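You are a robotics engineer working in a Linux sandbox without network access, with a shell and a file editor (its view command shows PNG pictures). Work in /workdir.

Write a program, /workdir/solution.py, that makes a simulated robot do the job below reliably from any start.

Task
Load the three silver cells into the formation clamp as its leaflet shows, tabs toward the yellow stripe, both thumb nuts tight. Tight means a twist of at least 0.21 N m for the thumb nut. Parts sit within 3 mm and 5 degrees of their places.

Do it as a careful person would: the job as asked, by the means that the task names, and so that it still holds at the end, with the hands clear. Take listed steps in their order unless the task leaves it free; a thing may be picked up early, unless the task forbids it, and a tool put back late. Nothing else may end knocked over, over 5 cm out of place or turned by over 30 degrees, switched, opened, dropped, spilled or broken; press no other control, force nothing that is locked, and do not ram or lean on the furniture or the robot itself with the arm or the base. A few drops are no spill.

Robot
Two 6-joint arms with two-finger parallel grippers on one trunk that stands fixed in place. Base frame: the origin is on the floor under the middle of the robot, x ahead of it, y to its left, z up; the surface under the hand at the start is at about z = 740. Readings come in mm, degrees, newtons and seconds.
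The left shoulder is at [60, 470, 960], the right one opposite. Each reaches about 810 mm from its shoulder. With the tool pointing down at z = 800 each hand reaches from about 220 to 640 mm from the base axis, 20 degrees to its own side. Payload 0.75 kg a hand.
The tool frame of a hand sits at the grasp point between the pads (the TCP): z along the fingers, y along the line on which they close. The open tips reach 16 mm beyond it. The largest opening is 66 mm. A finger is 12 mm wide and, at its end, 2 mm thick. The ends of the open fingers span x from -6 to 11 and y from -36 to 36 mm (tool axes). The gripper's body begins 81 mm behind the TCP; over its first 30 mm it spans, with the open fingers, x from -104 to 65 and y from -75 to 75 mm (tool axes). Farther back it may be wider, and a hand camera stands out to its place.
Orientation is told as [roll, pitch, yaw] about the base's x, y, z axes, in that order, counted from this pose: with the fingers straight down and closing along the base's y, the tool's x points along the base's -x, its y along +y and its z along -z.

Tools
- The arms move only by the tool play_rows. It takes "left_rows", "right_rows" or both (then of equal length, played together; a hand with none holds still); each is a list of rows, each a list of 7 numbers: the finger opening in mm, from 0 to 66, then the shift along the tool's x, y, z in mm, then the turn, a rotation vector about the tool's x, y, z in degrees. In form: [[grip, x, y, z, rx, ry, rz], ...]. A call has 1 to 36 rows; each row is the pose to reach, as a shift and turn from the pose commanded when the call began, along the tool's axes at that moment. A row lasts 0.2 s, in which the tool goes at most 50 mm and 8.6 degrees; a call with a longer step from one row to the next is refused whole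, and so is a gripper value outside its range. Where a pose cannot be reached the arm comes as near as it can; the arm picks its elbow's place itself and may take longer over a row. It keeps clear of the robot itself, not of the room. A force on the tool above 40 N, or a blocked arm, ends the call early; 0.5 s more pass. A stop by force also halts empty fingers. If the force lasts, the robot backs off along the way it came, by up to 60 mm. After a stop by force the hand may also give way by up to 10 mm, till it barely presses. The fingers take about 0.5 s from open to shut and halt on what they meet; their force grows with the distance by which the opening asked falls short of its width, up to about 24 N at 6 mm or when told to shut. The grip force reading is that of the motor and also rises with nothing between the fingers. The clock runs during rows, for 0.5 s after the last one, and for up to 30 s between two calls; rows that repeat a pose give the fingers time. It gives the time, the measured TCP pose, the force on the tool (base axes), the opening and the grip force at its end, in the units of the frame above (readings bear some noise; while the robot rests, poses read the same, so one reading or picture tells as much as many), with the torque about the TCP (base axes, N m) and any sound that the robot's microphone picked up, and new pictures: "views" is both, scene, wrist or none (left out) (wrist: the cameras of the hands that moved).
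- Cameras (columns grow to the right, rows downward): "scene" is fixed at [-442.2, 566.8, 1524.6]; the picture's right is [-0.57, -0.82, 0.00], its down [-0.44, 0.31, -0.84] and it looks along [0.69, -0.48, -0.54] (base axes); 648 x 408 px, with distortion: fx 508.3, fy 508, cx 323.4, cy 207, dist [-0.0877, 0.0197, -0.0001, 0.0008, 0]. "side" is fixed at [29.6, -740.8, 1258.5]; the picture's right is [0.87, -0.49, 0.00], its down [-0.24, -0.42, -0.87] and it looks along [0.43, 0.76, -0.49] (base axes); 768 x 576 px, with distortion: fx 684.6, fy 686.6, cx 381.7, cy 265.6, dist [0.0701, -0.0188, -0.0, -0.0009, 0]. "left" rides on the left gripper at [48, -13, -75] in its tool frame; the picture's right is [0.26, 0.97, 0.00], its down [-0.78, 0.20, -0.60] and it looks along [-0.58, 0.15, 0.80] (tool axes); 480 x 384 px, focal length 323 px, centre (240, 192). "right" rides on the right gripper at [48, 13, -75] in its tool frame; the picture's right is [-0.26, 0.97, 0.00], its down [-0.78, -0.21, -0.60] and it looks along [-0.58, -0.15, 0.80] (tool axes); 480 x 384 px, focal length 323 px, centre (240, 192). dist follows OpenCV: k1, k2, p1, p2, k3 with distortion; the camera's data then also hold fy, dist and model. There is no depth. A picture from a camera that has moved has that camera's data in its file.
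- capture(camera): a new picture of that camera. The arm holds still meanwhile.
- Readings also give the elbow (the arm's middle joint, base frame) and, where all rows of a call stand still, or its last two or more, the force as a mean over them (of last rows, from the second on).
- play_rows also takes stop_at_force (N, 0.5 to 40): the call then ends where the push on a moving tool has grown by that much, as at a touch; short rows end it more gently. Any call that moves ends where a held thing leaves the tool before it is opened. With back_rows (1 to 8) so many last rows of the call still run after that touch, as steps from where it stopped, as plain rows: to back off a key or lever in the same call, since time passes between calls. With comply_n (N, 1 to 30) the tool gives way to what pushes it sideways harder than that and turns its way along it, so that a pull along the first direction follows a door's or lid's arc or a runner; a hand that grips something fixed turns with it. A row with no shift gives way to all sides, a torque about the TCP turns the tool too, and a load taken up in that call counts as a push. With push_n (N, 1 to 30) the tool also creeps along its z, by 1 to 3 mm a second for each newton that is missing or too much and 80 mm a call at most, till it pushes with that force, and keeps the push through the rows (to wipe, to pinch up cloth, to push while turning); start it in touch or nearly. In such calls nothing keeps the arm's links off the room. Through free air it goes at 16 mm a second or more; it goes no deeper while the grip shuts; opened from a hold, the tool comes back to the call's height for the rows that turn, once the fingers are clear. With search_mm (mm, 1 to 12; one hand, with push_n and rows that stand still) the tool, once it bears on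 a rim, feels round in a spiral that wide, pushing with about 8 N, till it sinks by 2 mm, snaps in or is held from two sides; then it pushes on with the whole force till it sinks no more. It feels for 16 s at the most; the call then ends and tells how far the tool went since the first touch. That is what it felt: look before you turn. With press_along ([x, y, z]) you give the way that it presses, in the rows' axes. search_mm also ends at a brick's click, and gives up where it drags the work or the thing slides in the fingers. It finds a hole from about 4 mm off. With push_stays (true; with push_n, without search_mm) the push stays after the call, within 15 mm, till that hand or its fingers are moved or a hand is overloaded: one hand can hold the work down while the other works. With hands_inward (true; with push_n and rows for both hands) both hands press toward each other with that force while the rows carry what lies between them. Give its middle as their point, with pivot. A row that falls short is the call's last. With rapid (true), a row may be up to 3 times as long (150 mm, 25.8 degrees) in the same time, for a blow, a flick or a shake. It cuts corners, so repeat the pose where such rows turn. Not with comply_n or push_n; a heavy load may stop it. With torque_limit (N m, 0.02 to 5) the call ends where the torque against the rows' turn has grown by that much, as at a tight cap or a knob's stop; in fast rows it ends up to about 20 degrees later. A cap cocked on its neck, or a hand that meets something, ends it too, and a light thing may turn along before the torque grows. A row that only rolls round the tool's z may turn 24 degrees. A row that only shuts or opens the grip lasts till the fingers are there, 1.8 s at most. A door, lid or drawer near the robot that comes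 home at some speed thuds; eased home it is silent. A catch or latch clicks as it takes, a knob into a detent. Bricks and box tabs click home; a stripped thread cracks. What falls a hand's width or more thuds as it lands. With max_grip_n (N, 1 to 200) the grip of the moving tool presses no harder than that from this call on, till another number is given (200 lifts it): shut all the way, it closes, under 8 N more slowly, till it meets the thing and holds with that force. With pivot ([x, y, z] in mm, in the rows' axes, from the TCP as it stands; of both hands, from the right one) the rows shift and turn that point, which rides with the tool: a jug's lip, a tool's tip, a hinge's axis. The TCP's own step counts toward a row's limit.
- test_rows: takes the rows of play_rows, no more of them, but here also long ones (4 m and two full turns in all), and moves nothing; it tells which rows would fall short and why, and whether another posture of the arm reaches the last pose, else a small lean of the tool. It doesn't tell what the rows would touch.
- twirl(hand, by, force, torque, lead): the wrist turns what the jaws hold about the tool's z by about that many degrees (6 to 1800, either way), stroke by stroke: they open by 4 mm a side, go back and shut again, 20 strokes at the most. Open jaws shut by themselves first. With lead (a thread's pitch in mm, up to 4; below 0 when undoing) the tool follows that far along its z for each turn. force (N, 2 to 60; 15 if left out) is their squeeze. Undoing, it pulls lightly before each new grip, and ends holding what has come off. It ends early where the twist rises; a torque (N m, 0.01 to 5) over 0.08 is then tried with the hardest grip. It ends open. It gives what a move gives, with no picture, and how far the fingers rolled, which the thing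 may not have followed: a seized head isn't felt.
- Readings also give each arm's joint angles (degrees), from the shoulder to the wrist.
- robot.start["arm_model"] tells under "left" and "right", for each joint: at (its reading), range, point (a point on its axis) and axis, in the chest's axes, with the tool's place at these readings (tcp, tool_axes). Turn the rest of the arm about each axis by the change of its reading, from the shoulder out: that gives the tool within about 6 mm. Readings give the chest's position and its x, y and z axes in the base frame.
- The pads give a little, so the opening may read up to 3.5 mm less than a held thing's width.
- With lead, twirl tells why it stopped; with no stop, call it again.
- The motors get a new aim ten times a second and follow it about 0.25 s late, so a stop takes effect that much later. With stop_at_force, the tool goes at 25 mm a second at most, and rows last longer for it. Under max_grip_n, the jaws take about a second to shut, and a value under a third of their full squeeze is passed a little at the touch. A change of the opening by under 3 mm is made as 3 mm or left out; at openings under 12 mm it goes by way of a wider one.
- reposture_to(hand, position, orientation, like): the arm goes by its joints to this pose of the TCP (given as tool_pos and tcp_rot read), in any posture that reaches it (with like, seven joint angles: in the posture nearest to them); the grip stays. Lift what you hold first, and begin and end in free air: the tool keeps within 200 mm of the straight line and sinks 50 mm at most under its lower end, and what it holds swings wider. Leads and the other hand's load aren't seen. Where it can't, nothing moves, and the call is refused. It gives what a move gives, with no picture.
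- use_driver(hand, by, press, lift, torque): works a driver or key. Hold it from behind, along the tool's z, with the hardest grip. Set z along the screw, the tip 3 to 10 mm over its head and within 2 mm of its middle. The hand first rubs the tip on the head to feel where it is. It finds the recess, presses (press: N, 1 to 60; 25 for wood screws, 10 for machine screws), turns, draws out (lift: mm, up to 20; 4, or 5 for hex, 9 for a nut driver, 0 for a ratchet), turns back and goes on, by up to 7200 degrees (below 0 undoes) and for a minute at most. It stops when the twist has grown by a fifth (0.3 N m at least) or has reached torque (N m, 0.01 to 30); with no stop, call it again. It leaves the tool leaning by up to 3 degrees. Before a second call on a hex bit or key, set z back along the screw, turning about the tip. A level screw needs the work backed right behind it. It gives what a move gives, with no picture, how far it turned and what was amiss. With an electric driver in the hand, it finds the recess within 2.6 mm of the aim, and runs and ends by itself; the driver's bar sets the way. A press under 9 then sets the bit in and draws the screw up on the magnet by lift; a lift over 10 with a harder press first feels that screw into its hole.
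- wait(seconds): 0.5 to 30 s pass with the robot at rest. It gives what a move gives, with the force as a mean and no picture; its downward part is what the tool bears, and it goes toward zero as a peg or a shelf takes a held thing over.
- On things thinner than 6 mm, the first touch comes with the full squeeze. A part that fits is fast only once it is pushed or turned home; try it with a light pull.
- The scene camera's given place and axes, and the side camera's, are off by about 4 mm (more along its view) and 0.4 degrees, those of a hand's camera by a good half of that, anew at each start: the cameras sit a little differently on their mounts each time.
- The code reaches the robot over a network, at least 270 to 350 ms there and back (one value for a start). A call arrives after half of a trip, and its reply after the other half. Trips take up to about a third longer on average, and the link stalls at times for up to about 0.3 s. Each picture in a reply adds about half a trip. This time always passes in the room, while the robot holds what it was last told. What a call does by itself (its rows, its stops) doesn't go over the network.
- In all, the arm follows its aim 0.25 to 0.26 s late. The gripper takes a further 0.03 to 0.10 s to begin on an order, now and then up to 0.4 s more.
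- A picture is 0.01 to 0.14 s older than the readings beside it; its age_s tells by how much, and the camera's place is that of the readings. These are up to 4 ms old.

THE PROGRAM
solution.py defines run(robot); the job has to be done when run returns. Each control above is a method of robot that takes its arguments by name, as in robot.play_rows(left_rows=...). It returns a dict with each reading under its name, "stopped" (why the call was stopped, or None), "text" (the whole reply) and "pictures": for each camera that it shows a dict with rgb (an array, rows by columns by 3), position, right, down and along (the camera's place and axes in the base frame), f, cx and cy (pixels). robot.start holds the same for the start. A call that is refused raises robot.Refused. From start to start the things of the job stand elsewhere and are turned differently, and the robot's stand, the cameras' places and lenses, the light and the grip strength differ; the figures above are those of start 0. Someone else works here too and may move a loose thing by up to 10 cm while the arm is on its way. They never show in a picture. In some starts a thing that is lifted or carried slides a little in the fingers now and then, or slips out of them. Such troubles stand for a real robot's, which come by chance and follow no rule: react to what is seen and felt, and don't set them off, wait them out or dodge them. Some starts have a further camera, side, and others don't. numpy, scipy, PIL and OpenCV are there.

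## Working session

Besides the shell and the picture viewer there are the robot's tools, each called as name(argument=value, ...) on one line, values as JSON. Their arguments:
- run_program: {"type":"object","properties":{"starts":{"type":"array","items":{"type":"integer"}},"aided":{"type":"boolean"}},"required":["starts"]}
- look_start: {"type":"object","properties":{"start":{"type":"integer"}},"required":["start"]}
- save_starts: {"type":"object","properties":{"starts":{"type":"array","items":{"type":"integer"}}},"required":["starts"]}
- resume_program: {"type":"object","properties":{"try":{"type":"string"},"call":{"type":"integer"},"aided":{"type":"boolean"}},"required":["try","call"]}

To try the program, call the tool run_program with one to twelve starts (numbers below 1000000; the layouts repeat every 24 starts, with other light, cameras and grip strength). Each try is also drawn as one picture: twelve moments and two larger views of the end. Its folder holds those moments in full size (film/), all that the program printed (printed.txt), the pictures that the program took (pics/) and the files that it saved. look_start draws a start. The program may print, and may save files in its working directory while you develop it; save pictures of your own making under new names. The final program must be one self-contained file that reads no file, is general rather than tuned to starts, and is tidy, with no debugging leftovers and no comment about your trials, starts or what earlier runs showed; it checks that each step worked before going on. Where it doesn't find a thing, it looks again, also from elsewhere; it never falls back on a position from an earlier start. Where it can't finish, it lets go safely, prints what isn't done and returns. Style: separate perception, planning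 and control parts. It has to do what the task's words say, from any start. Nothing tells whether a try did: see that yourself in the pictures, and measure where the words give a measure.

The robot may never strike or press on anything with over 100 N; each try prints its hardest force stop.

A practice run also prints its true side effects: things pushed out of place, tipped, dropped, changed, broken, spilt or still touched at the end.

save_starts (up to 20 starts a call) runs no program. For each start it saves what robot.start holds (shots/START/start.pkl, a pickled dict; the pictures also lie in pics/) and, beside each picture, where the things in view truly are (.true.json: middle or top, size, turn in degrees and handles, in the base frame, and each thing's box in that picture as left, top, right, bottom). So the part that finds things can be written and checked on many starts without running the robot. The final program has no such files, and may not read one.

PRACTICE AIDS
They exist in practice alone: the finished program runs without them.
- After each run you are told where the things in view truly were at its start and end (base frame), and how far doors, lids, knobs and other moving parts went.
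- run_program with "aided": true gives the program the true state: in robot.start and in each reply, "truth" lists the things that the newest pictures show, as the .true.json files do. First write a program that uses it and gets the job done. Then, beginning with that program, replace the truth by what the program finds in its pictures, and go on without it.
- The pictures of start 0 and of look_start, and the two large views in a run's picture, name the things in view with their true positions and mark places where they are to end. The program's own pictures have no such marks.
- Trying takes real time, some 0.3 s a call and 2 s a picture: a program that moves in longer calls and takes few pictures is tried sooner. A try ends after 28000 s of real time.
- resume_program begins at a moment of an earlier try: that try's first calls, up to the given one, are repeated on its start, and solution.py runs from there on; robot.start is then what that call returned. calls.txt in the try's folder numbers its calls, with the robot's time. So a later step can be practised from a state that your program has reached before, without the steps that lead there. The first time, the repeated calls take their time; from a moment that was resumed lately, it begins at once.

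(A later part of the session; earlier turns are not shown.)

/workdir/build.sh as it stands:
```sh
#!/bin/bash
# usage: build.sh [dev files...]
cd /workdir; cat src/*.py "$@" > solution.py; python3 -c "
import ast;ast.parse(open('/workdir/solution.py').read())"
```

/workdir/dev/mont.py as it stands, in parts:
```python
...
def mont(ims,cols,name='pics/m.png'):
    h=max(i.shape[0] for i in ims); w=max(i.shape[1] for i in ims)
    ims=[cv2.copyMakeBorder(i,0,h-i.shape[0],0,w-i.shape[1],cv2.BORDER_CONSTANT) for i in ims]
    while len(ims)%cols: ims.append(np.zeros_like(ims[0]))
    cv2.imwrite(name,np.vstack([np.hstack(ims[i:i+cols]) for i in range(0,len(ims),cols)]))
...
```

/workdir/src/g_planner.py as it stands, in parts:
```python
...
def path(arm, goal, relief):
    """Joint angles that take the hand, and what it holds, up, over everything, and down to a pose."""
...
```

```bash
cd /workdir && cat src/d_calibration.py src/e_scene.py src/f_kinematics.py src/g_planner.py
```

```text
# ======================================================================
# Perception: where a hand truly is
# ======================================================================


def tool_reading(reply, side):
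    spin = Rotation.from_euler("xyz", reply[side + "_tcp_rot"], degrees=True).as_matrix()
    return pose(reply[side + "_tool_pos"], spin @ FINGERS_DOWN)


def camera_reading(picture):
    axes = np.array([picture["right"], picture["down"], picture["along"]], float).T
    return pose(picture["position"], orthonormal(axes))


class Calibration:
    """Kalman filter that takes an arm's readings to the tool's true pose in the kit's frame.

    The state holds six joint offsets, then nudges of the arm's stand, of the hand on the
    wrist, and a remainder that fades as the hand travels.
    """
    REMAINDER = np.r_[[0.6] * 3, np.radians([0.12] * 3)]
    FADING_LENGTH = 120.0

    def __init__(self, kinematics, mount):
        self.kinematics, self.mount = kinematics, mount
        self.restart(np.eye(4))

    def restart(self, stand):
        """Begins anew from a rough pose of the robot's base in the kit's frame."""
        self.stand, self.state, self.last = stand, np.zeros(24), None
        self.covariance = np.diag(np.r_[
            np.radians([0.7, 0.7, 0.9, 2.5, 2, 3]), [35, 35, 7], np.radians([0.7, 0.7, 4]),
            [1] * 3, np.radians([0.7] * 3), self.REMAINDER] ** 2)

    def travel(self, reading):
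        """Lets the remainder fade over the way since the last reading."""
        if self.last is not None:
            shift, degrees = gap(reading, self.last)
            keep = np.r_[np.ones(18), np.full(6, np.exp(-(shift + 2 * degrees) / self.FADING_LENGTH))]
            self.state *= keep
            self.covariance *= np.outer(keep, keep)
            self.covariance[18:, 18:] += np.diag((1 - keep[18:] ** 2) * self.REMAINDER ** 2)
        self.last = reading

    def base(self, state=None):
        """The robot's base, as this arm has it, in the kit's frame."""
        shoulder = self.kinematics.shoulder
        nudge = (self.state if state is None else state)[6:12]
        return self.stand @ nudged(pose(shoulder), nudge) @ pose(-shoulder)

    def true_tool(self, reading, state=None):
        offsets, _, hand, remainder = (self.state if state is None else state).reshape(4, 6)
        arm = self.kinematics
        joints = arm.joints(reading)
        tool = arm.tool(joints + np.degrees(offsets)) @ inverse(arm.tool(joints)) @ reading
        return nudged(self.base(state) @ tool @ nudged(np.eye(4), hand), remainder)

    def joints_for(self, tools):
        """The joint readings at which the tool is truly at those poses."""
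        offsets, _, hand, _ = self.state.reshape(4, 6)
        bare = inverse(self.base()) @ tools @ inverse(nudged(np.eye(4), hand))
        return self.kinematics.joints(bare) - np.degrees(offsets)

    def predict_camera(self, reading):
        """The camera's pose, that pose's covariance, and its slopes against the state."""
        camera = self.true_tool(reading) @ self.mount
        slopes = np.array([difference(self.true_tool(reading, self.state + step) @ self.mount, camera)
                           for step in 1e-5 * np.eye(24)]).T / 1e-5
        spread = slopes @ self.covariance @ slopes.T + np.linalg.inv(information(0.2, 0.04))
        return camera, spread, slopes

    def correct(self, prediction, camera, covariance):
        """Takes in the camera pose that a picture gave when fitted from that prediction."""
        expected, spread, slopes = prediction
        gain = self.covariance @ slopes.T @ np.linalg.inv(spread)
        self.state += gain @ difference(camera, expected)
        self.covariance -= gain @ (spread - covariance) @ gain.T
        self.covariance = (self.covariance + self.covariance.T) / 2


# ======================================================================
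# Perception: what is where
# ======================================================================


class Scene:
    """The kit board, the clamp's base and the parts found so far, in the kit's frame."""
    UNREST = np.linalg.inv(information((0.3, 0.3, 0.05), (0.03, 0.03, 0.2)))

    def __init__(self):
        self.board = Thing("board", np.eye(4))
        self.base = Thing("base", np.eye(4), information((6, 6, 0.1), (0.05, 0.05, 2)))
        self.parts, self.colours = [], {}
        self.ground = Relief([self.board]).heights

    @property
    def things(self):
        return [self.board, self.base] + self.parts

    def relief(self, *without):
        return Relief([thing for thing in self.things[1:] if thing not in without], self.ground)

    def missing(self, kind):
        return KINDS[kind].count - sum(part.kind == kind for part in self.parts)

    def view(self, arm, picture, camera):
        cover = finger_cover(picture, arm.calibration.mount, arm.opening)
        return View(picture, camera, self.colours[arm.side], cover)

    def find_kit(self, arm, picture, colour):
        """Starts an arm's calibration from a picture of the kit; tells if it showed the kit."""
        self.colours[arm.side], calibration = colour, arm.calibration
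        view = self.view(arm, picture, arm.reading @ calibration.mount)
        grid = np.insert(np.mgrid[100:900:4, -600:600:4].transpose(1, 2, 0), 2, BOARD_HEIGHT, 2)
        score, frame = best_outline([view], [BOARD, STRIPE], grid.astype(float), [])
        calibration.restart(inverse(frame))
        if score > 0.3:
            self.observe(arm, picture)
        return score > 0.3 and all(thing.agreement > 0.5 and thing.matched > 50 for thing in self.things[:2])

    def observe(self, arm, picture):
        """Brings the camera, the arm's calibration and the parts in view into agreement."""
        prediction = arm.calibration.predict_camera(arm.reading)
        camera, spread, _ = prediction
        view = self.view(arm, picture, camera)
        doubt = np.degrees(np.sqrt(np.trace(spread[3:, 3:])))
        reaches = (26, 18, 12, 6, 3) if doubt > 0.8 else (10, 5, 2.5)
        resting = [thing for thing in self.things[1:] if thing is not arm.held]
        before = [part.pose for part in resting]
        trusted = resting
        for last in (False, True):
            covariances = fit_poses([view], [self.board] + trusted, self.things,
                                    np.linalg.inv(spread), reaches)
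            agreeing = [part for part in trusted if part.agreement > 0.4 or part.matched < 4]
            if last or len(agreeing) == len(trusted):
                break
            trusted, view.camera = agreeing, camera
            for part, frame in zip(resting, before):
                part.pose = frame
        for part, covariance in zip(trusted, covariances[2:]):
            if part.matched >= 8:
                part.firmness = np.linalg.inv(covariance + self.UNREST)
        arm.calibration.correct(prediction, view.camera, covariances[0])
        return view

    def discover(self, views):
        """Looks in the views for the parts that are not known yet."""
        for kind in KINDS:
            while self.missing(kind) and not KINDS[kind].round:
                part = find_flat_part(views, kind, self.things, self.relief())
                if part is None:
                    break
                self.parts.append(part)
        kinds = [kind for kind in KINDS if KINDS[kind].round and self.missing(kind)]
        spots = yellow_spots(views, self.things)[:8] if kinds else []
        found = [find_round_part(views, spot, kinds, self.things, self.relief()) for spot in spots]
        for score, part in sorted(found, key=lambda pair: -pair[0]):
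            apart = all(gap(part.pose, other.pose)[0] > 17 for other in self.parts)
            if score > 0.5 and apart and self.missing(part.kind):
                self.parts.append(part)


# ======================================================================
# Planning: the arms' kinematics
# ======================================================================

MOVING_JOINTS = [0, 1, 3, 4, 5, 6]


class Kinematics:
    """Forward and inverse kinematics of one arm with a spherical wrist (angles in degrees)."""

    def __init__(self, start, side):
        model = start["arm_model"][side]
        chest = pose(start["chest position"], orthonormal(np.array(start["chest axes"]).T))
        self.limits = np.array(model["range"])[MOVING_JOINTS]
        self.points = apply(chest, np.array(model["point"])[MOVING_JOINTS])
        self.axes = unit(np.array(model["axis"])[MOVING_JOINTS]) @ chest[:3, :3].T
        self.home = chest @ pose(model["tcp"], orthonormal(np.array(model["tool_axes"]).T))
        self.home, self.axes, self.points = self.chain(-np.array(model["at"])[MOVING_JOINTS])
        self.shoulder, elbow, wrist = self.points[[1, 2, 4]]
        self.hand_length = np.linalg.norm(self.home[:3, 3] - wrist)
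        self.links = np.linalg.norm([elbow - self.shoulder, wrist - elbow], axis=1)
        self.outward = unit(np.cross(self.axes[1], UP))
        self.slopes = [np.arctan2(link @ UP, link @ self.outward)
                       for link in (elbow - self.shoulder, wrist - elbow)]
        roll, bend = self.axes[3], self.axes[4]
        self.wrist_axes = orthonormal(np.array([roll, bend, np.cross(roll, bend)]).T)

    def chain(self, joints):
        """The tool's pose, and each joint's axis and a point on it."""
        moved, axes, points = np.eye(4), [], []
        for axis, point, spin in zip(self.axes, self.points, turn(self.axes, joints)):
            axes.append(moved[:3, :3] @ axis)
            points.append(apply(moved, point))
            moved = moved @ pose(point - spin @ point, spin)
        return moved @ self.home, np.array(axes), np.array(points)

    def tool(self, joints):
        return self.chain(joints)[0]

    def jacobian(self, joints, offset):
        """Nudge of a frame that rides at that offset from the TCP, for a degree of each joint."""
        tool, axes, points = self.chain(joints)
        return np.radians(np.vstack([np.cross(axes, apply(tool, offset) - points).T, axes.T]))

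    def wrist(self, tool):
        return tool[..., :3, 3] - self.hand_length * tool[..., :3, 2]

    def slack(self, joints):
        """How much farther the arm could stretch from these joint angles."""
        bend = np.maximum(np.radians(joints[..., 2]) + self.slopes[0] - self.slopes[1], 0)
        return self.links.sum() * (1 - np.cos(bend / 2))

    def joints(self, tool):
        """Joint angles for poses, elbow up; as stretched as can be where they are too far."""
        wrist = self.wrist(tool) - self.shoulder
        upper, fore = self.links
        span = np.clip(np.linalg.norm(wrist, axis=-1), 1.0, upper + fore - 1e-3)
        heading = np.arctan2(np.cross(self.outward, wrist) @ self.axes[0], wrist @ self.outward)
        rise = np.arctan2(wrist[..., 2], np.hypot(wrist[..., 0], wrist[..., 1]))
        lift = np.arccos(np.clip((upper ** 2 + span ** 2 - fore ** 2) / (2 * upper * span), -1, 1))
        dip = np.arccos(np.clip((fore ** 2 + span ** 2 - upper ** 2) / (2 * fore * span), -1, 1))
        shoulder, forearm = self.slopes[0] - rise - lift, self.slopes[1] - rise + dip
        undone = (rotation(-forearm[..., None] * self.axes[1])
                  @ rotation(-heading[..., None] * self.axes[0]))
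        rest = self.wrist_axes.T @ undone @ tool[..., :3, :3] @ self.home[:3, :3].T @ self.wrist_axes
        sense = np.sign(self.axes[5] @ self.axes[3])
        return np.degrees(np.stack([
            heading, shoulder, forearm - shoulder, np.arctan2(rest[..., 1, 0], -rest[..., 2, 0]),
            np.arccos(np.clip(rest[..., 0, 0], -1, 1)),
            sense * np.arctan2(rest[..., 0, 1], rest[..., 0, 2])], -1))


# ======================================================================
# Planning: grasps, relays between the hands, and paths
# ======================================================================

X_AXIS = np.array([1.0, 0.0, 0.0])
LEAST_SLACK = 7.0


def hand_skin(opening):
    """Points on the hand, in tool axes."""
    out = [BODY_SKIN]
    for side in (-1, 1):
        corners = finger_corners(opening, side)
        for upper, lower in zip(corners, corners[1:]):
            for share in np.linspace(0, 1, 2 + int((lower[0, 2] - upper[0, 2]) / 4)):
                ring = (upper + share * (lower - upper))[[0, 1, 3, 2]]
                out += [ring + part * (np.roll(ring, 1, 0) - ring) for part in (0, 0.25, 0.5, 0.75)]
    return np.vstack(out)


BODY_SKIN = surface_points([Prism(rectangle(x0, x1, y0, y1), z0, z1)
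                            for (x0, y0, z0), (x1, y1, z1) in HAND_BOXES], 7.0)


def hand_pose(position, yaw, lean=0.0):
    """The tool pointing down, its camera on the -x side at yaw 0, leaning about its closing axis."""
    return pose(position, turn(UP, yaw) @ turn((0, 1, 0), lean) @ FINGERS_DOWN)


def within_reach(arm, tool):
    """The pose, drawn toward the arm's shoulder as far as it must be."""
    toward = unit((apply(arm.calibration.base(), arm.kinematics.shoulder) - tool[:3, 3]) * (1, 1, 0))
    choices = pose(np.arange(0, 400, 2)[:, None] * toward) @ tool
    return choices[np.argmax(arm.kinematics.slack(arm.calibration.joints_for(choices)) > LEAST_SLACK - 2)]


def sweep(arm, start, goal):
    """Poses from one to another: the wrist goes straight, and the hand turns the way its joints allow."""
    spin = Rotation.from_matrix(goal[:3, :3] @ start[:3, :3].T).as_quat()
    yaw = (np.degrees(2 * np.arctan2(spin[2], spin[3])) + 180) % 360 - 180
    tilt = rotation_vector(turn(UP, -yaw) @ goal[:3, :3] @ start[:3, :3].T)
    shares = np.linspace(0, 1, 25)
    wrists = np.linspace(arm.kinematics.wrist(start), arm.kinematics.wrist(goal), len(shares))
    ways = []
    for way in (yaw, yaw - np.copysign(360, yaw)):
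        axes = turn(UP, way * shares) @ rotation(tilt * shares[:, None]) @ start[:3, :3]
        ways.append(pose(wrists + arm.kinematics.hand_length * axes[:, :, 2], axes))
    return min(ways, key=lambda way: np.abs(np.diff(arm.calibration.joints_for(way), axis=0)).sum())


def path(arm, goal, relief):
    """Joint angles that take the hand, and what it holds, up, over everything, and down to a pose."""
    start, skin = arm.tool, hand_skin(arm.grip if arm.held is None else arm.opening)
    if arm.held is not None:
        skin = np.vstack([skin, apply(arm.hold, SKINS[arm.held.kind][::5])])
    across = sweep(arm, start, goal)
    points = [apply(tool, skin) for tool in across]
    needed = [tool[2, 3] + (relief.under(spots, 14) + 16 - spots[:, 2]).max()
              for tool, spots in zip(across, points)]
    across[:, 2, 3] = np.maximum(across[:, 2, 3], max(needed))
    tools = [*np.linspace(start, across[0], 6)[1:], *across[1:-1], *np.linspace(across[-1], goal, 6)]
    joints = arm.calibration.joints_for(np.array([within_reach(arm, tool) for tool in tools]))
    return np.clip(joints, *(arm.kinematics.limits + (3, -3)).T)
```

```bash
cd /workdir && cat src/h_arm.py src/i_worker.py dev/devlog.py dev/exp6.py dump.py
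```

```text
# ======================================================================
# Control: moving one arm
# ======================================================================


class Setback(Exception):
    """A step did not work, but may on another attempt."""


class Arm:
    """Moves one hand to true poses, allowing for the sag and friction of its joints."""

    # Degrees by which a joint's command lies beyond its reading as it turns up and as it turns
    # down, and how much farther it may stray.
    TURNING_UP = np.array([0.3, -0.45, -0.3, 0.08, 0.13, 0.27])
    TURNING_DOWN = np.array([-0.3, -1.75, -0.9, -0.08, -0.13, -0.27])
    STRAY = np.array([0.25, 0.8, 1.1, 0.4, 0.8, 0.45])
    AT_REST = (TURNING_UP + TURNING_DOWN) / 2

    def __init__(self, robot, side):
        self.robot, self.side = robot, side
        self.sign = 1 if side == "left" else -1
        self.kinematics = Kinematics(robot.start, side)
        self.reply = robot.start
        self.reading = tool_reading(robot.start, side)
        self.nominal_mount = inverse(self.reading) @ camera_reading(robot.start["pictures"][side])
        self.calibration = Calibration(self.kinematics, self.nominal_mount)
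        self.command = self.joints + self.AT_REST
        self.grip, self.squeeze = FULL_OPENING, None
        self.held = self.hold = None

    @property
    def tool(self):
        return self.calibration.true_tool(self.reading)

    @property
    def opening(self):
        return self.reply[self.side + "_gripper_width"]

    @property
    def joints(self):
        return self.kinematics.joints(self.reading)

    def read(self, reply):
        self.reply, self.reading = reply, tool_reading(reply, self.side)
        self.calibration.travel(self.reading)
        if self.held is not None:
            self.held.pose = self.tool @ self.hold
        return reply

    def picture(self):
        return self.robot.capture(camera=self.side)["pictures"][self.side]

    def play(self, commands, pressing=False, **options):
        """Commands a series of joint angles, one a row, in one call; tells what stopped it."""
        origin = inverse(self.kinematics.tool(self.command))
        steps = [origin @ self.kinematics.tool(command) for command in commands]
        rows = [[float(self.grip), *step[:3, 3].tolist(),
                 *np.degrees(rotation_vector(step[:3, :3])).tolist()] for step in steps]
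        try:
            reply = self.read(self.robot.play_rows(**{self.side + "_rows": rows}, **options))
        except self.robot.Refused as refusal:
            raise Setback(f"a move was refused: {refusal}") from refusal
        stopped = reply["stopped"] or ("out of reach" in reply["text"] and "out of reach")
        lead = self.AT_REST if stopped else commands[-1] - self.joints
        if not pressing:
            lead = np.clip(lead, self.TURNING_DOWN - self.STRAY, self.TURNING_UP + self.STRAY)
        self.command = self.joints + lead
        return stopped

    def follow(self, route, speed=30.0, **options):
        """Goes through a list of joint angles at up to that many mm a row, easing in and out."""
        route = np.array([self.joints] + list(route))
        tools = [self.kinematics.tool(joints) for joints in route]
        legs = [gap(a, b) for a, b in zip(tools, tools[1:])]
        marks = np.r_[0, np.cumsum([max(mm / speed, degrees / 6.0, 1e-6) for mm, degrees in legs])]
        rows = int(np.ceil(marks[-1])) + 2
        pace = np.minimum(1, np.minimum(np.arange(1, rows + 1), np.arange(rows, 0, -1)) / 2.0)
        stations = np.r_[0, np.cumsum(pace)] * marks[-1] / pace.sum()
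        path = np.array([np.interp(stations, marks, column) for column in route.T]).T
        lead, commands = self.command - self.joints, []
        for before, here in zip(path, path[1:]):
            lead = np.clip(lead + 2 * (here - before), self.TURNING_DOWN, self.TURNING_UP)
            commands.append(here + lead)
        for first in range(0, len(commands), 34):
            stopped = self.play(commands[first:first + 34], **options)
            if stopped:
                raise Setback(f"the {self.side} arm was stopped: {stopped}")

    def trim(self, frame, step, pressing=False, **options):
        """Nudges a frame that rides with the tool by a small step; tells what stopped it.

        The waist and shoulder stick, so the wrist stands in for them at the price of a slight
        tilt where they would have to reverse.
        """
        joints, lead = self.joints, self.command - self.joints
        slopes = self.kinematics.jacobian(joints, frame[:3, 3])
        into = np.kron(np.eye(2), self.calibration.base()[:3, :3])
        scale = np.r_[0.4, 0.4, 0.6, np.radians([1.0, 1.0, 0.25])]
        slopes, wanted = into @ slopes / scale[:, None], step / scale
        effort = np.diag([6.0, 1.0, 0.5, 0.1, 0.1, 0.1])
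        options_by_cost = []
        for waist, shoulder in ((0, 0), (0, 1), (1, 0), (1, 1)):
            used = slopes * (waist, shoulder, 1, 1, 1, 1)
            turns = np.linalg.solve(used.T @ used + effort, used.T @ wanted)
            play = np.where(turns > 0, np.maximum(self.TURNING_UP - lead, 0),
                            np.minimum(self.TURNING_DOWN - lead, 0)) * (np.abs(turns) > 0.04)
            cost = np.sum((wanted - used @ turns) ** 2) + turns @ effort @ turns + 3 * np.abs(play[:2]).sum()
            options_by_cost.append((cost, turns + play * (0.7, 0.7, 0.3, 0, 0, 0.5)))
        turns = min(options_by_cost, key=lambda pair: pair[0])[1]
        rows = 2 + int(np.abs(turns).max() / 1.2)
        return self.play([self.command + turns * (n + 1) / rows for n in range(rows)], pressing, **options)

    def correction(self, frame, target):
        """The step that takes a frame to its target, less the share that is mere scatter."""
        step = difference(target, self.tool @ frame)
        step[:3] -= 0.4 * shortened(step[:3], 1.2)
        return step

    def set_grip(self, opening, squeeze=200, rows=3, pressing=False):
        self.grip = float(np.clip(opening, 0, FULL_OPENING))
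        options = {} if squeeze == self.squeeze else {"max_grip_n": squeeze}
        self.squeeze = squeeze
        return self.play([self.command] * rows, pressing, **options)


# ======================================================================
# Control: looking about
# ======================================================================

# Poses as (x, y, z, yaw): the first two lists in the robot's frame for the left arm and mirrored
# for the right one, the others in the kit's frame.
PARKED = (300, 380, 1020, 0)
OVERVIEWS = [(290, 70, 1090, -8), (330, 20, 1040, -30), (250, 160, 1090, -20), (330, 200, 1050, 20)]
SURVEY = {
    "right": [(-200, -330, 230, 0), (-50, -400, 190, 10), (-20, -130, 200, -90), (-190, -130, 190, 0),
              (-110, -330, 190, 80)],
    "left": [(-190, 260, 220, 0), (-20, 120, 200, 90), (-90, 330, 190, -80), (-200, 40, 200, 0)],
}


class Worker:
    """Both arms and what is known of the scene."""

    def __init__(self, robot):
        self.robot, self.scene = robot, Scene()
        self.arms = [Arm(robot, "right"), Arm(robot, "left")]

    def go_uncalibrated(self, arm, x, y, z, yaw):
        arm.follow([arm.kinematics.joints(hand_pose((x, arm.sign * y, z), arm.sign * yaw))])

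    def park(self, arm):
        x, y, z, yaw = PARKED
        goal = arm.calibration.base() @ hand_pose((x, arm.sign * y, z), yaw)
        if gap(arm.tool, goal)[0] > 40:
            arm.follow(path(arm, goal, self.scene.relief(arm.held)))

    def travel(self, arm, goal):
        """Takes a hand to a pose, with the other one out of its way."""
        for other in self.arms:
            if other is not arm:
                self.park(other)
        arm.follow(path(arm, goal, self.scene.relief(arm.held)))

    def look(self, arm):
        return self.scene.observe(arm, arm.picture())

    def find_kit(self, arm):
        """Finds the kit board, and the camera's place on the hand, with one arm."""
        for overview in OVERVIEWS:
            self.go_uncalibrated(arm, *overview)
            picture = arm.picture()
            colour = board_colour(picture)
            if colour is None:
                continue
            shots = [(picture, arm.opening), (self.robot.start["pictures"][arm.side], arm.opening)]
            arm.calibration.mount = mount_from_fingers(shots, arm.nominal_mount, colour)
            if self.scene.find_kit(arm, picture, colour):
                return
        raise Setback("the clamp and its kit board were not found")

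    def survey(self):
        """Calibrates both arms against the kit board and finds the parts."""
        views = []
        for arm in self.arms:
            self.go_uncalibrated(arm, *PARKED)
        for arm in self.arms:
            self.find_kit(arm)
            for x, y, z, yaw in SURVEY[arm.side]:
                arm.follow(path(arm, hand_pose((x, y, z), yaw), self.scene.relief()))
                views.append(self.look(arm))
            self.park(arm)
        self.scene.discover(views)
        self.scene.ground = np.maximum(self.scene.ground, foreign_heights(views, self.scene.things))


import pickle as _pickle, time as _time, traceback as _tb
_OUT=open('log.txt','w',buffering=1)
def dlog(*a):
    print('[%d/%d]'%(len(ROBOT.log)-1,ROBOT.npic),*a,file=_OUT)
def fp(T):
    return '(%.1f %.1f %.1f y%.1f t%.1f)'%(*T[:3,3],yaw_of(T),tilt_of(T))
def overlay(view,things,k=2):
    im=cv2.resize(np.ascontiguousarray(view.rgb[:,:,::-1].astype(np.uint8)),None,fx=k,fy=k,interpolation=cv2.INTER_CUBIC)
    eye=view.camera[:3,3]
    for t in things:
        for s in t.solids:
            l,_,_=s.visible_edges(apply(inverse(t.pose),eye)); X=apply(t.pose,l)
            if not len(X): continue
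            ok=~hidden(X,eye,things,t)&view.shows(view.project(X))&(apply(inverse(view.camera),X)[:,2]>20)
            for p in view.project(X[ok]): cv2.circle(im,(int((p[0]+.5)*k),int((p[1]+.5)*k)),1,(0,0,255),-1)
        e=t.expected; m=match_edges(view,t,things,2.5); t.expected=e
        if len(m):
            r,b,_=edge_equations(view,t,m); ok=np.abs(r)<1.25*np.hypot(1,MODEL_ERROR*np.linalg.norm(b[:,:3],axis=1))
            for p in view.project(apply(t.pose,m[ok,:3])): cv2.circle(im,(int((p[0]+.5)*k),int((p[1]+.5)*k)),1,(0,255,0),-1)
    return im
class _Logged:
    def __init__(s,r): s._r=r; s.start=r.start; s.Refused=r.Refused; s.log=[('start',{},s._pack(r.start))]; s.npic=0
    def _pack(s,d):
        d=dict(d); d['pictures']={c:{**p,'rgb':cv2.imencode('.png',p['rgb'])[1]} for c,p in d.get('pictures',{}).items() if c in('left','right')}; return d
    def __getattr__(s,n):
        def call(**kw):
            try: res=getattr(s._r,n)(**kw)
            except s.Refused as e: s.log.append((n,kw,{'refused':str(e)})); raise
            s.log.append((n,kw,s._pack(res))); s.npic+=n=='capture'
            if res.get('stopped'): dlog('STOPPED',n,res['stopped'])
            ex=[l for l in res.get('text','').split('\n') if not l.startswith(('time_s','left_','right_','chest','left joints','right joints')) and n!='capture']
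            if ex: dlog('TEXT',n,' | '.join(ex)[:600])
            return res
        return call
if 'Worker' in globals():
    _observe=Scene.observe
    def _obs(self,arm,picture,*a,**k):
        pred=arm.calibration.true_tool(arm.reading); v=_observe(self,arm,picture,*a,**k); d=difference(arm.tool,pred)
        dlog('look',arm.side,'tips',apply(arm.tool,PINCH).round(1).tolist(),'corr',d[:3].round(1).tolist(),np.degrees(d[3:]).round(2).tolist(),' '.join('%s %d/%d'%(t.kind[:4],t.matched,t.expected) for t in self.things if t.expected>7))
        if SAVE: cv2.imwrite('ov_%03d.jpg'%ROBOT.npic,overlay(v,self.things),[cv2.IMWRITE_JPEG_QUALITY,85])
        return v
    Scene.observe=_obs
    _discover=Scene.discover
    def _disc(self,*a,**k):
        old=list(self.parts); t=_time.process_time(); r=_discover(self,*a,**k)
        dlog('discover %.1fs'%(_time.process_time()-t),' '.join('%s%s %d/%d'%(p.kind,fp(p.pose),p.matched,p.expected) for p in self.parts if p not in old)); return r
    Scene.discover=_disc
SAVE=True
_run=run
def run(robot):
    r=_Logged(robot); globals()['ROBOT']=r
    try: _run(r)
    except Exception: dlog(_tb.format_exc()); raise
    finally:
        if not getattr(robot,'replay',0): _pickle.dump(r.log,open('calls.pkl','wb'))
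        print('cpu %.0f'%_time.process_time())
def run(robot):
    w=Worker(robot); globals()['W']=w; w.survey()
    print({k:w.scene.missing(k) for k in KINDS if w.scene.missing(k)})
import json,glob,pickle,sys
N={'cell carrier':'car','bare pouch cell':'cell','pressure plate':'plate','die spring':'spr','bridge bar':'bar','thumb nut':'nut','clamp base':'base'}
def things(s):
    out={}
    for f in glob.glob(f'shots/{s}/pics/*.true.json'):
        for t in json.load(open(f))['things']:
            out[(t['name'],tuple(t.get('centre',t.get('top',[0]))))]=t
    return sorted(out.values(),key=lambda t:t['name'])
if __name__=='__main__':
  others={}
  for s in map(int,sys.argv[1:]):
    d=pickle.load(open(f'shots/{s}/start.pkl','rb'))
    T=things(s)
    b=[t for t in T if t['name']=='clamp base'][0]
    print(s,'side' if 'side' in d['pictures'] else '-','base',b['centre'][:2],b['yaw'],end=' ')
    bx,by=b['centre'][:2]
    nom={'cell':[(-125,-175),(-17,-175),(91,-175)],'car':[(-114,215),(-6,215),(102,215)],'plate':[(114,0)],'bar':[(-131,0)]}
    for t in T:
        if t['name'] not in N: others.setdefault(t['name'],(s,t.get('centre'),t.get('size'))); continue
        n=N[t['name']]
        if n=='base': continue
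        if any(abs(t['centre'][0]-bx-a)<2 and abs(t['centre'][1]-by-c)<2 for a,c in nom.get(n,[])) and t['yaw']==-90 and not t['tilt']: continue
        print(n+'(%d,%d,%d y%d%s)'%(*t['centre'],t['yaw'],' T%d'%t['tilt'] if t['tilt'] else ''),end=' ')
    print()
  for k,v in others.items(): print(k,v)
```

View /workdir/start0/pics/000_scene.png

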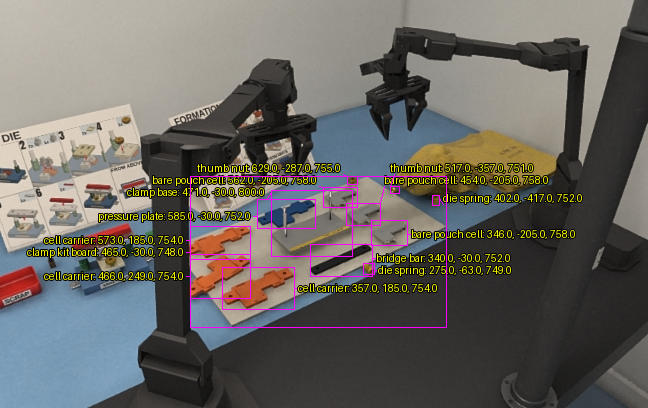

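```bash
cd /workdir && git add -A src dev build.sh dump.py >/dev/null 2>&1; git commit -qm "infra" ; ./build.sh dev/exp6.py dev/devlog.py; python3 dump.py $(seq 0 23); cat dev/mont.py dev/t_kit.py
```

```text
0 side base [471.0, -30.0] -90.0 car(466,249,754 y103) spr(275,-63,749 y88 T90) spr(402,-417,752 y-169) nut(517,-357,751 y28 T40) nut(629,-287,755 y179) 
1 side base [521.0, -130.0] -90.0 bar(371,-111,752 y-124) car(392,146,754 y117) spr(346,-425,760 y-170) spr(449,-220,760 y-71) nut(606,-389,755 y-4) nut(455,-443,755 y4) 
2 side base [471.0, -130.0] -90.0 bar(345,-150,752 y81) car(294,162,754 y-97) spr(283,-411,752 y-71) spr(397,-502,752 y-127) nut(456,-408,755 y-152) nut(614,-397,755 y-73) 
3 side base [471.0, -30.0] -90.0 bar(290,-9,750 y-90 T31) spr(282,-219,752 y85) spr(475,-360,752 y4) nut(398,-331,755 y-12) nut(520,-295,755 y173) 
4 side base [471.0, -80.0] -90.0 bar(382,-99,752 y-90) car(595,207,754 y88) spr(280,-227,752 y79) spr(634,-280,760 y3) nut(545,-413,748 y6 T8) nut(543,-347,755 y148) 
5 side base [471.0, -30.0] -90.0 bar(305,-37,752 y-76) spr(308,-328,760 y113) spr(585,-379,752 y-132) nut(442,-314,755 y-142) nut(641,-256,752 y-26 T48) 
6 side base [421.0, -80.0] -90.0 car(296,175,754 y-85) car(553,156,754 y-99) spr(348,-82,760 y-31) spr(439,-348,760 y-10) nut(306,-386,755 y95) nut(448,-394,755 y34) 
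7 side base [471.0, -80.0] -90.0 car(328,179,754 y-55) car(581,138,754 y92) spr(331,-389,760 y-62) spr(471,-414,752 y-26) nut(625,-471,747 y-127) nut(386,-133,755 y45) 
8 side base [471.0, -30.0] -90.0 car(624,190,754 y89) spr(280,-34,752 y-63) spr(655,-243,749 y-89 T90) nut(644,-323,750 y161 T34) nut(582,-338,755 y-155) 
9 side base [521.0, -130.0] -90.0 bar(410,-155,752 y88) car(404,157,754 y-92) spr(326,-381,749 y-89 T90) spr(430,-383,760 y173) nut(534,-442,755 y-151) nut(679,-340,755 y-91) 
10 side base [471.0, -30.0] -90.0 bar(327,-37,752 y126) spr(281,-260,752 y-175) spr(351,-332,760 y-66) nut(419,-356,752 y178 T46) nut(534,-321,755 y86) 
11 side base [471.0, -30.0] -90.0 spr(335,-339,760 y-123) spr(398,-117,760 y74) nut(469,-335,755 y178) nut(594,-342,755 y-25) 
12 side base [421.0, -80.0] -90.0 car(571,157,754 y-84) spr(231,-85,752 y-167) spr(594,-313,752 y149) plate(576,-104,752 y-88) nut(397,-386,755 y31) nut(496,-375,755 y163) 
13 side base [421.0, -30.0] -90.0 bar(320,0,752 y106) car(562,239,754 y77) spr(295,-312,760 y-90) spr(328,-329,760 y-91) plate(535,22,752 y92) nut(502,-350,755 y-89) nut(593,-354,748 y69 T10) 
14 side base [421.0, -30.0] -90.0 bar(306,-1,752 y-93) car(422,178,754 y85) spr(294,-291,760 y105) spr(403,-340,760 y88) nut(543,-355,752 y170 T49) nut(535,-303,755 y-175) 
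15 side base [471.0, -130.0] -90.0 bar(341,-99,752 y-126) car(341,173,754 y66) spr(283,-323,752 y-73) spr(650,-249,752 y-165) plate(625,-106,752 y92) nut(627,-388,755 y17) nut(498,-446,755 y-76) 
16 side base [521.0, -130.0] -90.0 car(367,126,754 y105) spr(333,-208,752 y-148) spr(625,-394,760 y-150) nut(674,-387,755 y135) nut(537,-457,751 y13 T41) 
17 side base [471.0, -30.0] -90.0 bar(337,-59,752 y-113) spr(298,-327,760 y97) spr(458,-307,760 y79) nut(641,-268,752 y-36 T44) nut(434,-357,751 y116 T41) 
18 side base [471.0, -30.0] -90.0 bar(287,-37,750 y97 T15) car(596,180,754 y-106) spr(336,-362,752 y35) spr(402,-349,760 y-87) nut(643,-240,751 y-10 T38) nut(569,-339,755 y128) 
19 side base [471.0, 20.0] -90.0 bar(289,40,750 y-83 T17) spr(380,35,760 y42) spr(662,-295,749 y95 T90) nut(463,-282,755 y-152) nut(392,-52,755 y102) 
20 side base [471.0, -130.0] -90.0 bar(354,-159,752 y114) car(339,181,754 y67) car(579,166,754 y73) spr(280,-411,752 y-125) spr(584,-449,760 y-18) nut(487,-387,755 y9) nut(645,-375,748 y-108 T10) 
21 side base [471.0, -30.0] -90.0 car(340,206,754 y77) car(469,276,754 y-81) spr(377,-30,760 y94) spr(387,-298,760 y149) nut(631,-331,755 y-122) nut(559,-317,755 y-160) 
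22 side base [471.0, -130.0] -90.0 car(314,169,754 y96) car(490,163,754 y90) car(587,63,754 y87) spr(298,-379,760 y139) spr(606,-431,760 y28) nut(643,-380,751 y77 T37) nut(556,-444,755 y-138) 
23 side base [471.0, -130.0] -90.0 car(306,136,754 y89) car(427,166,754 y75) spr(301,-89,760 y179) spr(387,-429,760 y126) nut(552,-389,755 y-72) nut(629,-526,747 y-73) 
clamp kit board (0, [465.0, -30.0, 748.0], [640.0, 340.0, 16.0])
knurled nut (2, [592.0, 350.0, 795.0], [26.0, 26.0, 14.0])
stop bar (2, [643.0, 350.0, 836.0], [136.0, 22.0, 14.0])
clamp leaflet (6, [744.0, -175.0, 873.0], [420.0, 193.0, 265.0])
work t-shirt (6, [434.0, -544.0, 786.0], None)
keeper plate (22, [610.0, 350.0, 784.0], [52.0, 61.0, 8.0])
import pickle,sys,cv2,numpy as np
def pics(run):
    L=pickle.load(open(run+'/log.pkl','rb')); out={}
    for tag,r in L:
        for c,p in r.get('pictures',{}).items():
            if c in('left','right') : out[tag]=(c,p,r)
            out[tag+':'+c]=(c,p,r)
    return out
def mont(ims,cols,name='pics/m.png'):
    h=max(i.shape[0] for i in ims); w=max(i.shape[1] for i in ims)
    ims=[cv2.copyMakeBorder(i,0,h-i.shape[0],0,w-i.shape[1],cv2.BORDER_CONSTANT) for i in ims]
    while len(ims)%cols: ims.append(np.zeros_like(ims[0]))
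    cv2.imwrite(name,np.vstack([np.hstack(ims[i:i+cols]) for i in range(0,len(ims),cols)]))
if __name__=='__main__':
    P=pics(sys.argv[1]); cols=int(sys.argv[2]); k=float(sys.argv[3]); ims=[]
    for t in sys.argv[4:]:
        im=cv2.resize(np.ascontiguousarray(P[t][1]['rgb'][:,:,::-1]),None,fx=k,fy=k,interpolation=cv2.INTER_CUBIC)
        cv2.putText(im,t,(4,16),0,0.55,(0,255,255),1); ims.append(im)
    mont(ims,cols)
def scatter(x,y,w=240,h=220,t=''):
    im=np.full((h,w,3),255,np.uint8); x=np.asarray(x);y=np.asarray(y); a=np.abs(x).max()*1.05; b=np.abs(y).max()*1.05
    cv2.line(im,(w//2,0),(w//2,h),(200,200,200)); cv2.line(im,(0,h//2),(w,h//2),(200,200,200)); cv2.rectangle(im,(0,0),(w-1,h-1),(0,0,0))
    for u,v in zip(x,y): cv2.circle(im,(int(w/2*(1+u/a)),int(h/2*(1-v/b))),2,(200,0,0),-1)
    cv2.putText(im,'%s x%.2f y%.2f'%(t,a,b),(3,12),0,.4,(0,0,0)); return im
import pickle,sys,os,time
src=''.join(open('/workdir/src/'+f).read() for f in sorted(os.listdir('/workdir/src')) if f.endswith('.py'))
exec(src); run=None; os.chdir('/tmp'); exec(open('/workdir/dev/devlog.py').read()); SAVE=False
sys.path.insert(0,'/workdir'); os.chdir('/workdir'); from dump import things
class R:
    Refused=Exception
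for s in map(int,sys.argv[1:]):
    r=R(); r.start=pickle.load(open(f'shots/{s}/start.pkl','rb')); ROBOT=_Logged(r)
    b=[t for t in things(s) if t['name']=='clamp base'][0]['centre']
    for side in('right','left'):
        sc=Scene(); a=Arm(r,side); p=r.start['pictures'][side]; t=time.time(); c=board_colour(p)
        m=mount_from_fingers([(p,a.opening)],a.nominal_mount,c); a.calibration.mount=m
        ok=sc.find_kit(a,p,c); o=inverse(a.calibration.base())
        print(s,side,r.start[side+'_tool_pos'],ok,'err',(o[:3,3]-[b[0]+14,b[1],748]).round(0),'yaw %.1f'%yaw_of(o),'board %d/%d base %d/%d'%(sc.board.matched,sc.board.expected,sc.base.matched,sc.base.expected),'mount',(m[:3,3]-a.nominal_mount[:3,3]).round(1),'%.1fs'%(time.time()-t))bash: git: command not found
```

run_program(starts=[0,11])

```text
start 0: the program ran to its end; ended at 68 s after 26 calls; force stops 0; side effects: none; picture: runs/012_start0/film.png
truly, at the start (base frame, mm): cell carrier middle [357.0, 185.0, 754.0], turned -90.0 degrees; bare pouch cell middle [346.0, -205.0, 758.0], turned -90.0 degrees; cell carrier middle [466.0, 249.0, 754.0], turned 103.0 degrees; bare pouch cell middle [454.0, -205.0, 758.0], turned -90.0 degrees; cell carrier middle [573.0, 185.0, 754.0], turned -90.0 degrees; bare pouch cell middle [562.0, -205.0, 758.0], turned -90.0 degrees; pressure plate middle [585.0, -30.0, 752.0], turned -90.0 degrees; die spring middle [275.0, -63.0, 749.0], turned 88.0 degrees; die spring middle [402.0, -417.0, 752.0], turned -169.0 degrees; bridge bar middle [340.0, -30.0, 752.0], turned -90.0 degrees; thumb nut middle [517.0, -357.0, 751.0], turned 28.0 degrees; thumb nut middle [629.0, -287.0, 755.0], turned 179.0 degrees; clamp base middle [471.0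, -30.0, 800.0], turned -90.0 degrees; clamp kit board middle [465.0, -30.0, 748.0], turned -90.0 degrees
truly, at the end (base frame, mm): cell carrier middle [357.0, 185.0, 754.0], turned -90.0 degrees; bare pouch cell middle [346.0, -205.0, 758.0], turned -90.0 degrees; cell carrier middle [466.0, 249.0, 754.0], turned 103.0 degrees; bare pouch cell middle [454.0, -205.0, 758.0], turned -90.0 degrees; cell carrier middle [573.0, 185.0, 754.0], turned -90.0 degrees; bare pouch cell middle [562.0, -205.0, 758.0], turned -90.0 degrees; pressure plate middle [585.0, -30.0, 752.0], turned -90.0 degrees; die spring middle [275.0, -63.0, 749.0], turned 88.0 degrees; die spring middle [402.0, -417.0, 752.0], turned -169.0 degrees; bridge bar middle [340.0, -30.0, 752.0], turned -90.0 degrees; thumb nut middle [517.0, -357.0, 751.0], turned 28.0 degrees; thumb nut middle [629.0, -287.0, 755.0], turned 179.0 degrees; work t-shirt middle [484.0, -494.0, 786.0], its own corners (two of the hem, then the upper outer ends) [[442.0, -591.0, 742.0], [460.0, -560.0, 741.0], [523.0, -591.0, 770.0], [510.0, -589.0, 744.0]], the middle of its top edge [506.0, -435.0, 819.0], 12% lying open; knurled nut middle [592.0, 450.0, 795.0], turned -90.0 degrees; keeper plate middle [610.0, 450.0, 784.0], turned -90.0 degrees; stop bar middle [643.0, 450.0, 836.0], turned -90.0 degrees
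{}
cpu 15

start 11: the program ran to its end; ended at 66 s after 26 calls; force stops 0; side effects: none; picture: runs/012_start11/film.png
truly, at the start (base frame, mm): cell carrier middle [357.0, 185.0, 754.0], turned -90.0 degrees; bare pouch cell middle [346.0, -205.0, 758.0], turned -90.0 degrees; cell carrier middle [465.0, 185.0, 754.0], turned -90.0 degrees; bare pouch cell middle [454.0, -205.0, 758.0], turned -90.0 degrees; cell carrier middle [573.0, 185.0, 754.0], turned -90.0 degrees; bare pouch cell middle [562.0, -205.0, 758.0], turned -90.0 degrees; pressure plate middle [585.0, -30.0, 752.0], turned -90.0 degrees; die spring middle [335.0, -339.0, 760.0], turned -123.0 degrees; die spring middle [398.0, -117.0, 760.0], turned 74.0 degrees; bridge bar middle [340.0, -30.0, 752.0], turned -90.0 degrees; thumb nut middle [469.0, -335.0, 755.0], turned 178.0 degrees; thumb nut middle [594.0, -342.0, 755.0], turned -25.0 degrees; clamp base middle [471.0, -30.0, 800.0], turned -90.0 degrees; clamp kit board middle [465.0, -30.0, 748.0], turned -90.0 degrees; work t-shirt middle [484.0, -494.0, 786.0], its own corners (two of the hem, then the upper outer ends) [[442.0, -591.0, 742.0], [460.0, -560.0, 741.0], [523.0, -591.0, 770.0], [510.0, -589.0, 744.0]], the middle of its top edge [506.0, -435.0, 819.0], 12% lying open
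truly, at the end (base frame, mm): cell carrier middle [357.0, 185.0, 754.0], turned -90.0 degrees; bare pouch cell middle [346.0, -205.0, 758.0], turned -90.0 degrees; cell carrier middle [465.0, 185.0, 754.0], turned -90.0 degrees; bare pouch cell middle [454.0, -205.0, 758.0], turned -90.0 degrees; cell carrier middle [573.0, 185.0, 754.0], turned -90.0 degrees; bare pouch cell middle [562.0, -205.0, 758.0], turned -90.0 degrees; pressure plate middle [585.0, -30.0, 752.0], turned -90.0 degrees; die spring middle [335.0, -339.0, 760.0], turned -123.0 degrees; die spring middle [398.0, -117.0, 760.0], turned 74.0 degrees; bridge bar middle [340.0, -30.0, 752.0], turned -90.0 degrees; thumb nut middle [469.0, -335.0, 755.0], turned 178.0 degrees; thumb nut middle [594.0, -342.0, 755.0], turned -25.0 degrees; work t-shirt middle [484.0, -494.0, 786.0], its own corners (two of the hem, then the upper outer ends) [[442.0, -591.0, 742.0], [460.0, -560.0, 741.0], [523.0, -591.0, 770.0], [510.0, -589.0, 744.0]], the middle of its top edge [506.0, -435.0, 819.0], 12% lying open; keeper plate middle [610.0, 450.0, 784.0], turned -90.0 degrees; upper die shoe middle [637.0, 450.0, 813.0], turned -90.0 degrees; anvil middle [625.0, 461.0, 778.0], turned -90.0 degrees
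{'cell': 1}
cpu 17
```

```bash
cd /workdir && mkdir -p bak && cp -r src bak/src_0115; cat runs/012_start11/log.txt | cut -c1-700; ls runs/012_start11; python3 -c "
import sys;sys.path.insert(0,'dev')
from mont import *
import glob
mont([cv2.resize(cv2.imread(f),None,fx=.5,fy=.5,interpolation=cv2.INTER_AREA) for f in sorted(glob.glob('runs/012_start11/ov_*.jpg'))],4)"
```

```text
[4/1] look right tips [-198.1, -41.1, 323.8] corr [-7.3, 5.7, 1.5] [-1.23, -1.09, 1.21] boar 146/153 base 298/417
[6/2] look right tips [-185.0, -330.5, 216.5] corr [18.6, -0.8, -1.7] [0.03, -0.0, -0.01] boar 73/81
[8/3] look right tips [-53.0, -400.5, 174.5] corr [0.7, -0.2, 1.9] [-0.01, -0.16, -0.24] boar 38/46
[10/4] look right tips [-21.4, -128.0, 179.2] corr [0.6, 0.2, -2.0] [-0.4, 0.55, 0.08] boar 68/78
[12/5] look right tips [-194.4, -129.9, 173.3] corr [-0.5, 0.6, 0.0] [-0.15, 0.15, 0.14] boar 117/133 base 162/206
[14/6] look right tips [-108.5, -335.1, 175.6] corr [1.4, -0.6, -0.4] [-0.0, 0.29, 0.06] boar 167/184 base 382/511
[17/7] look left tips [-197.0, 103.4, 324.2] corr [-16.6, -17.0, 0.5] [1.9, -2.09, 3.45] boar 126/127 base 230/299
[19/8] look left tips [-206.8, 261.1, 207.3] corr [-12.5, 0.5, 0.0] [0.08, -0.04, -0.29] boar 120/120
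[21/9] look left tips [-17.5, 118.5, 177.7] corr [1.8, -1.4, -0.6] [-0.19, 0.01, -0.0] boar 80/80 base 8/8
[23/10] look left tips [-88.6, 334.5, 174.9] corr [1.0, -0.9, -0.4] [-0.2, 0.06, -0.2] boar 170/176 base 380/518
[25/11] look left tips [-204.8, 41.9, 178.7] corr [-0.3, -0.8, -0.0] [-0.06, 0.05, 0.09] boar 117/131 base 281/361
[26/11] discover 13.8s carrier(-116.6 215.5 -0.5 y0.0 t0.5) 451/536 carrier(-8.1 215.8 -0.4 y-0.1 t0.3) 590/692 carrier(100.4 215.6 -0.1 y0.0 t0.5) 578/670 cell(247.7 344.4 -7.0 y96.4 t5.0) 170/311 cell(259.8 513.1 -8.9 y-18.1 t12.8) 95/150 plate(112.5 -0.2 -0.0 y-0.1 t0.7) 585/693 bar(-146.2 -0.3 -0.9 y0.0 t0.3) 319/388 spring(-151.0 -310.3 -1.1 y5.5 t0.0) 284/297 spring(-87.1 -86.5 -1.2 y-0.4 t0.0) 122/136 nut(109.5 -313.1 -0.3 y-50.5 t0.2) 302/344 nut(173.7 523.2 -4.5 y-114.7 t14.4) 83/86
calls.txt
film
film.png
log.txt
ov_001.jpg
ov_002.jpg
ov_003.jpg
ov_004.jpg
ov_005.jpg
ov_006.jpg
ov_007.jpg
ov_008.jpg
ov_009.jpg
ov_010.jpg
ov_011.jpg
pics
printed.txt
solution.py
```

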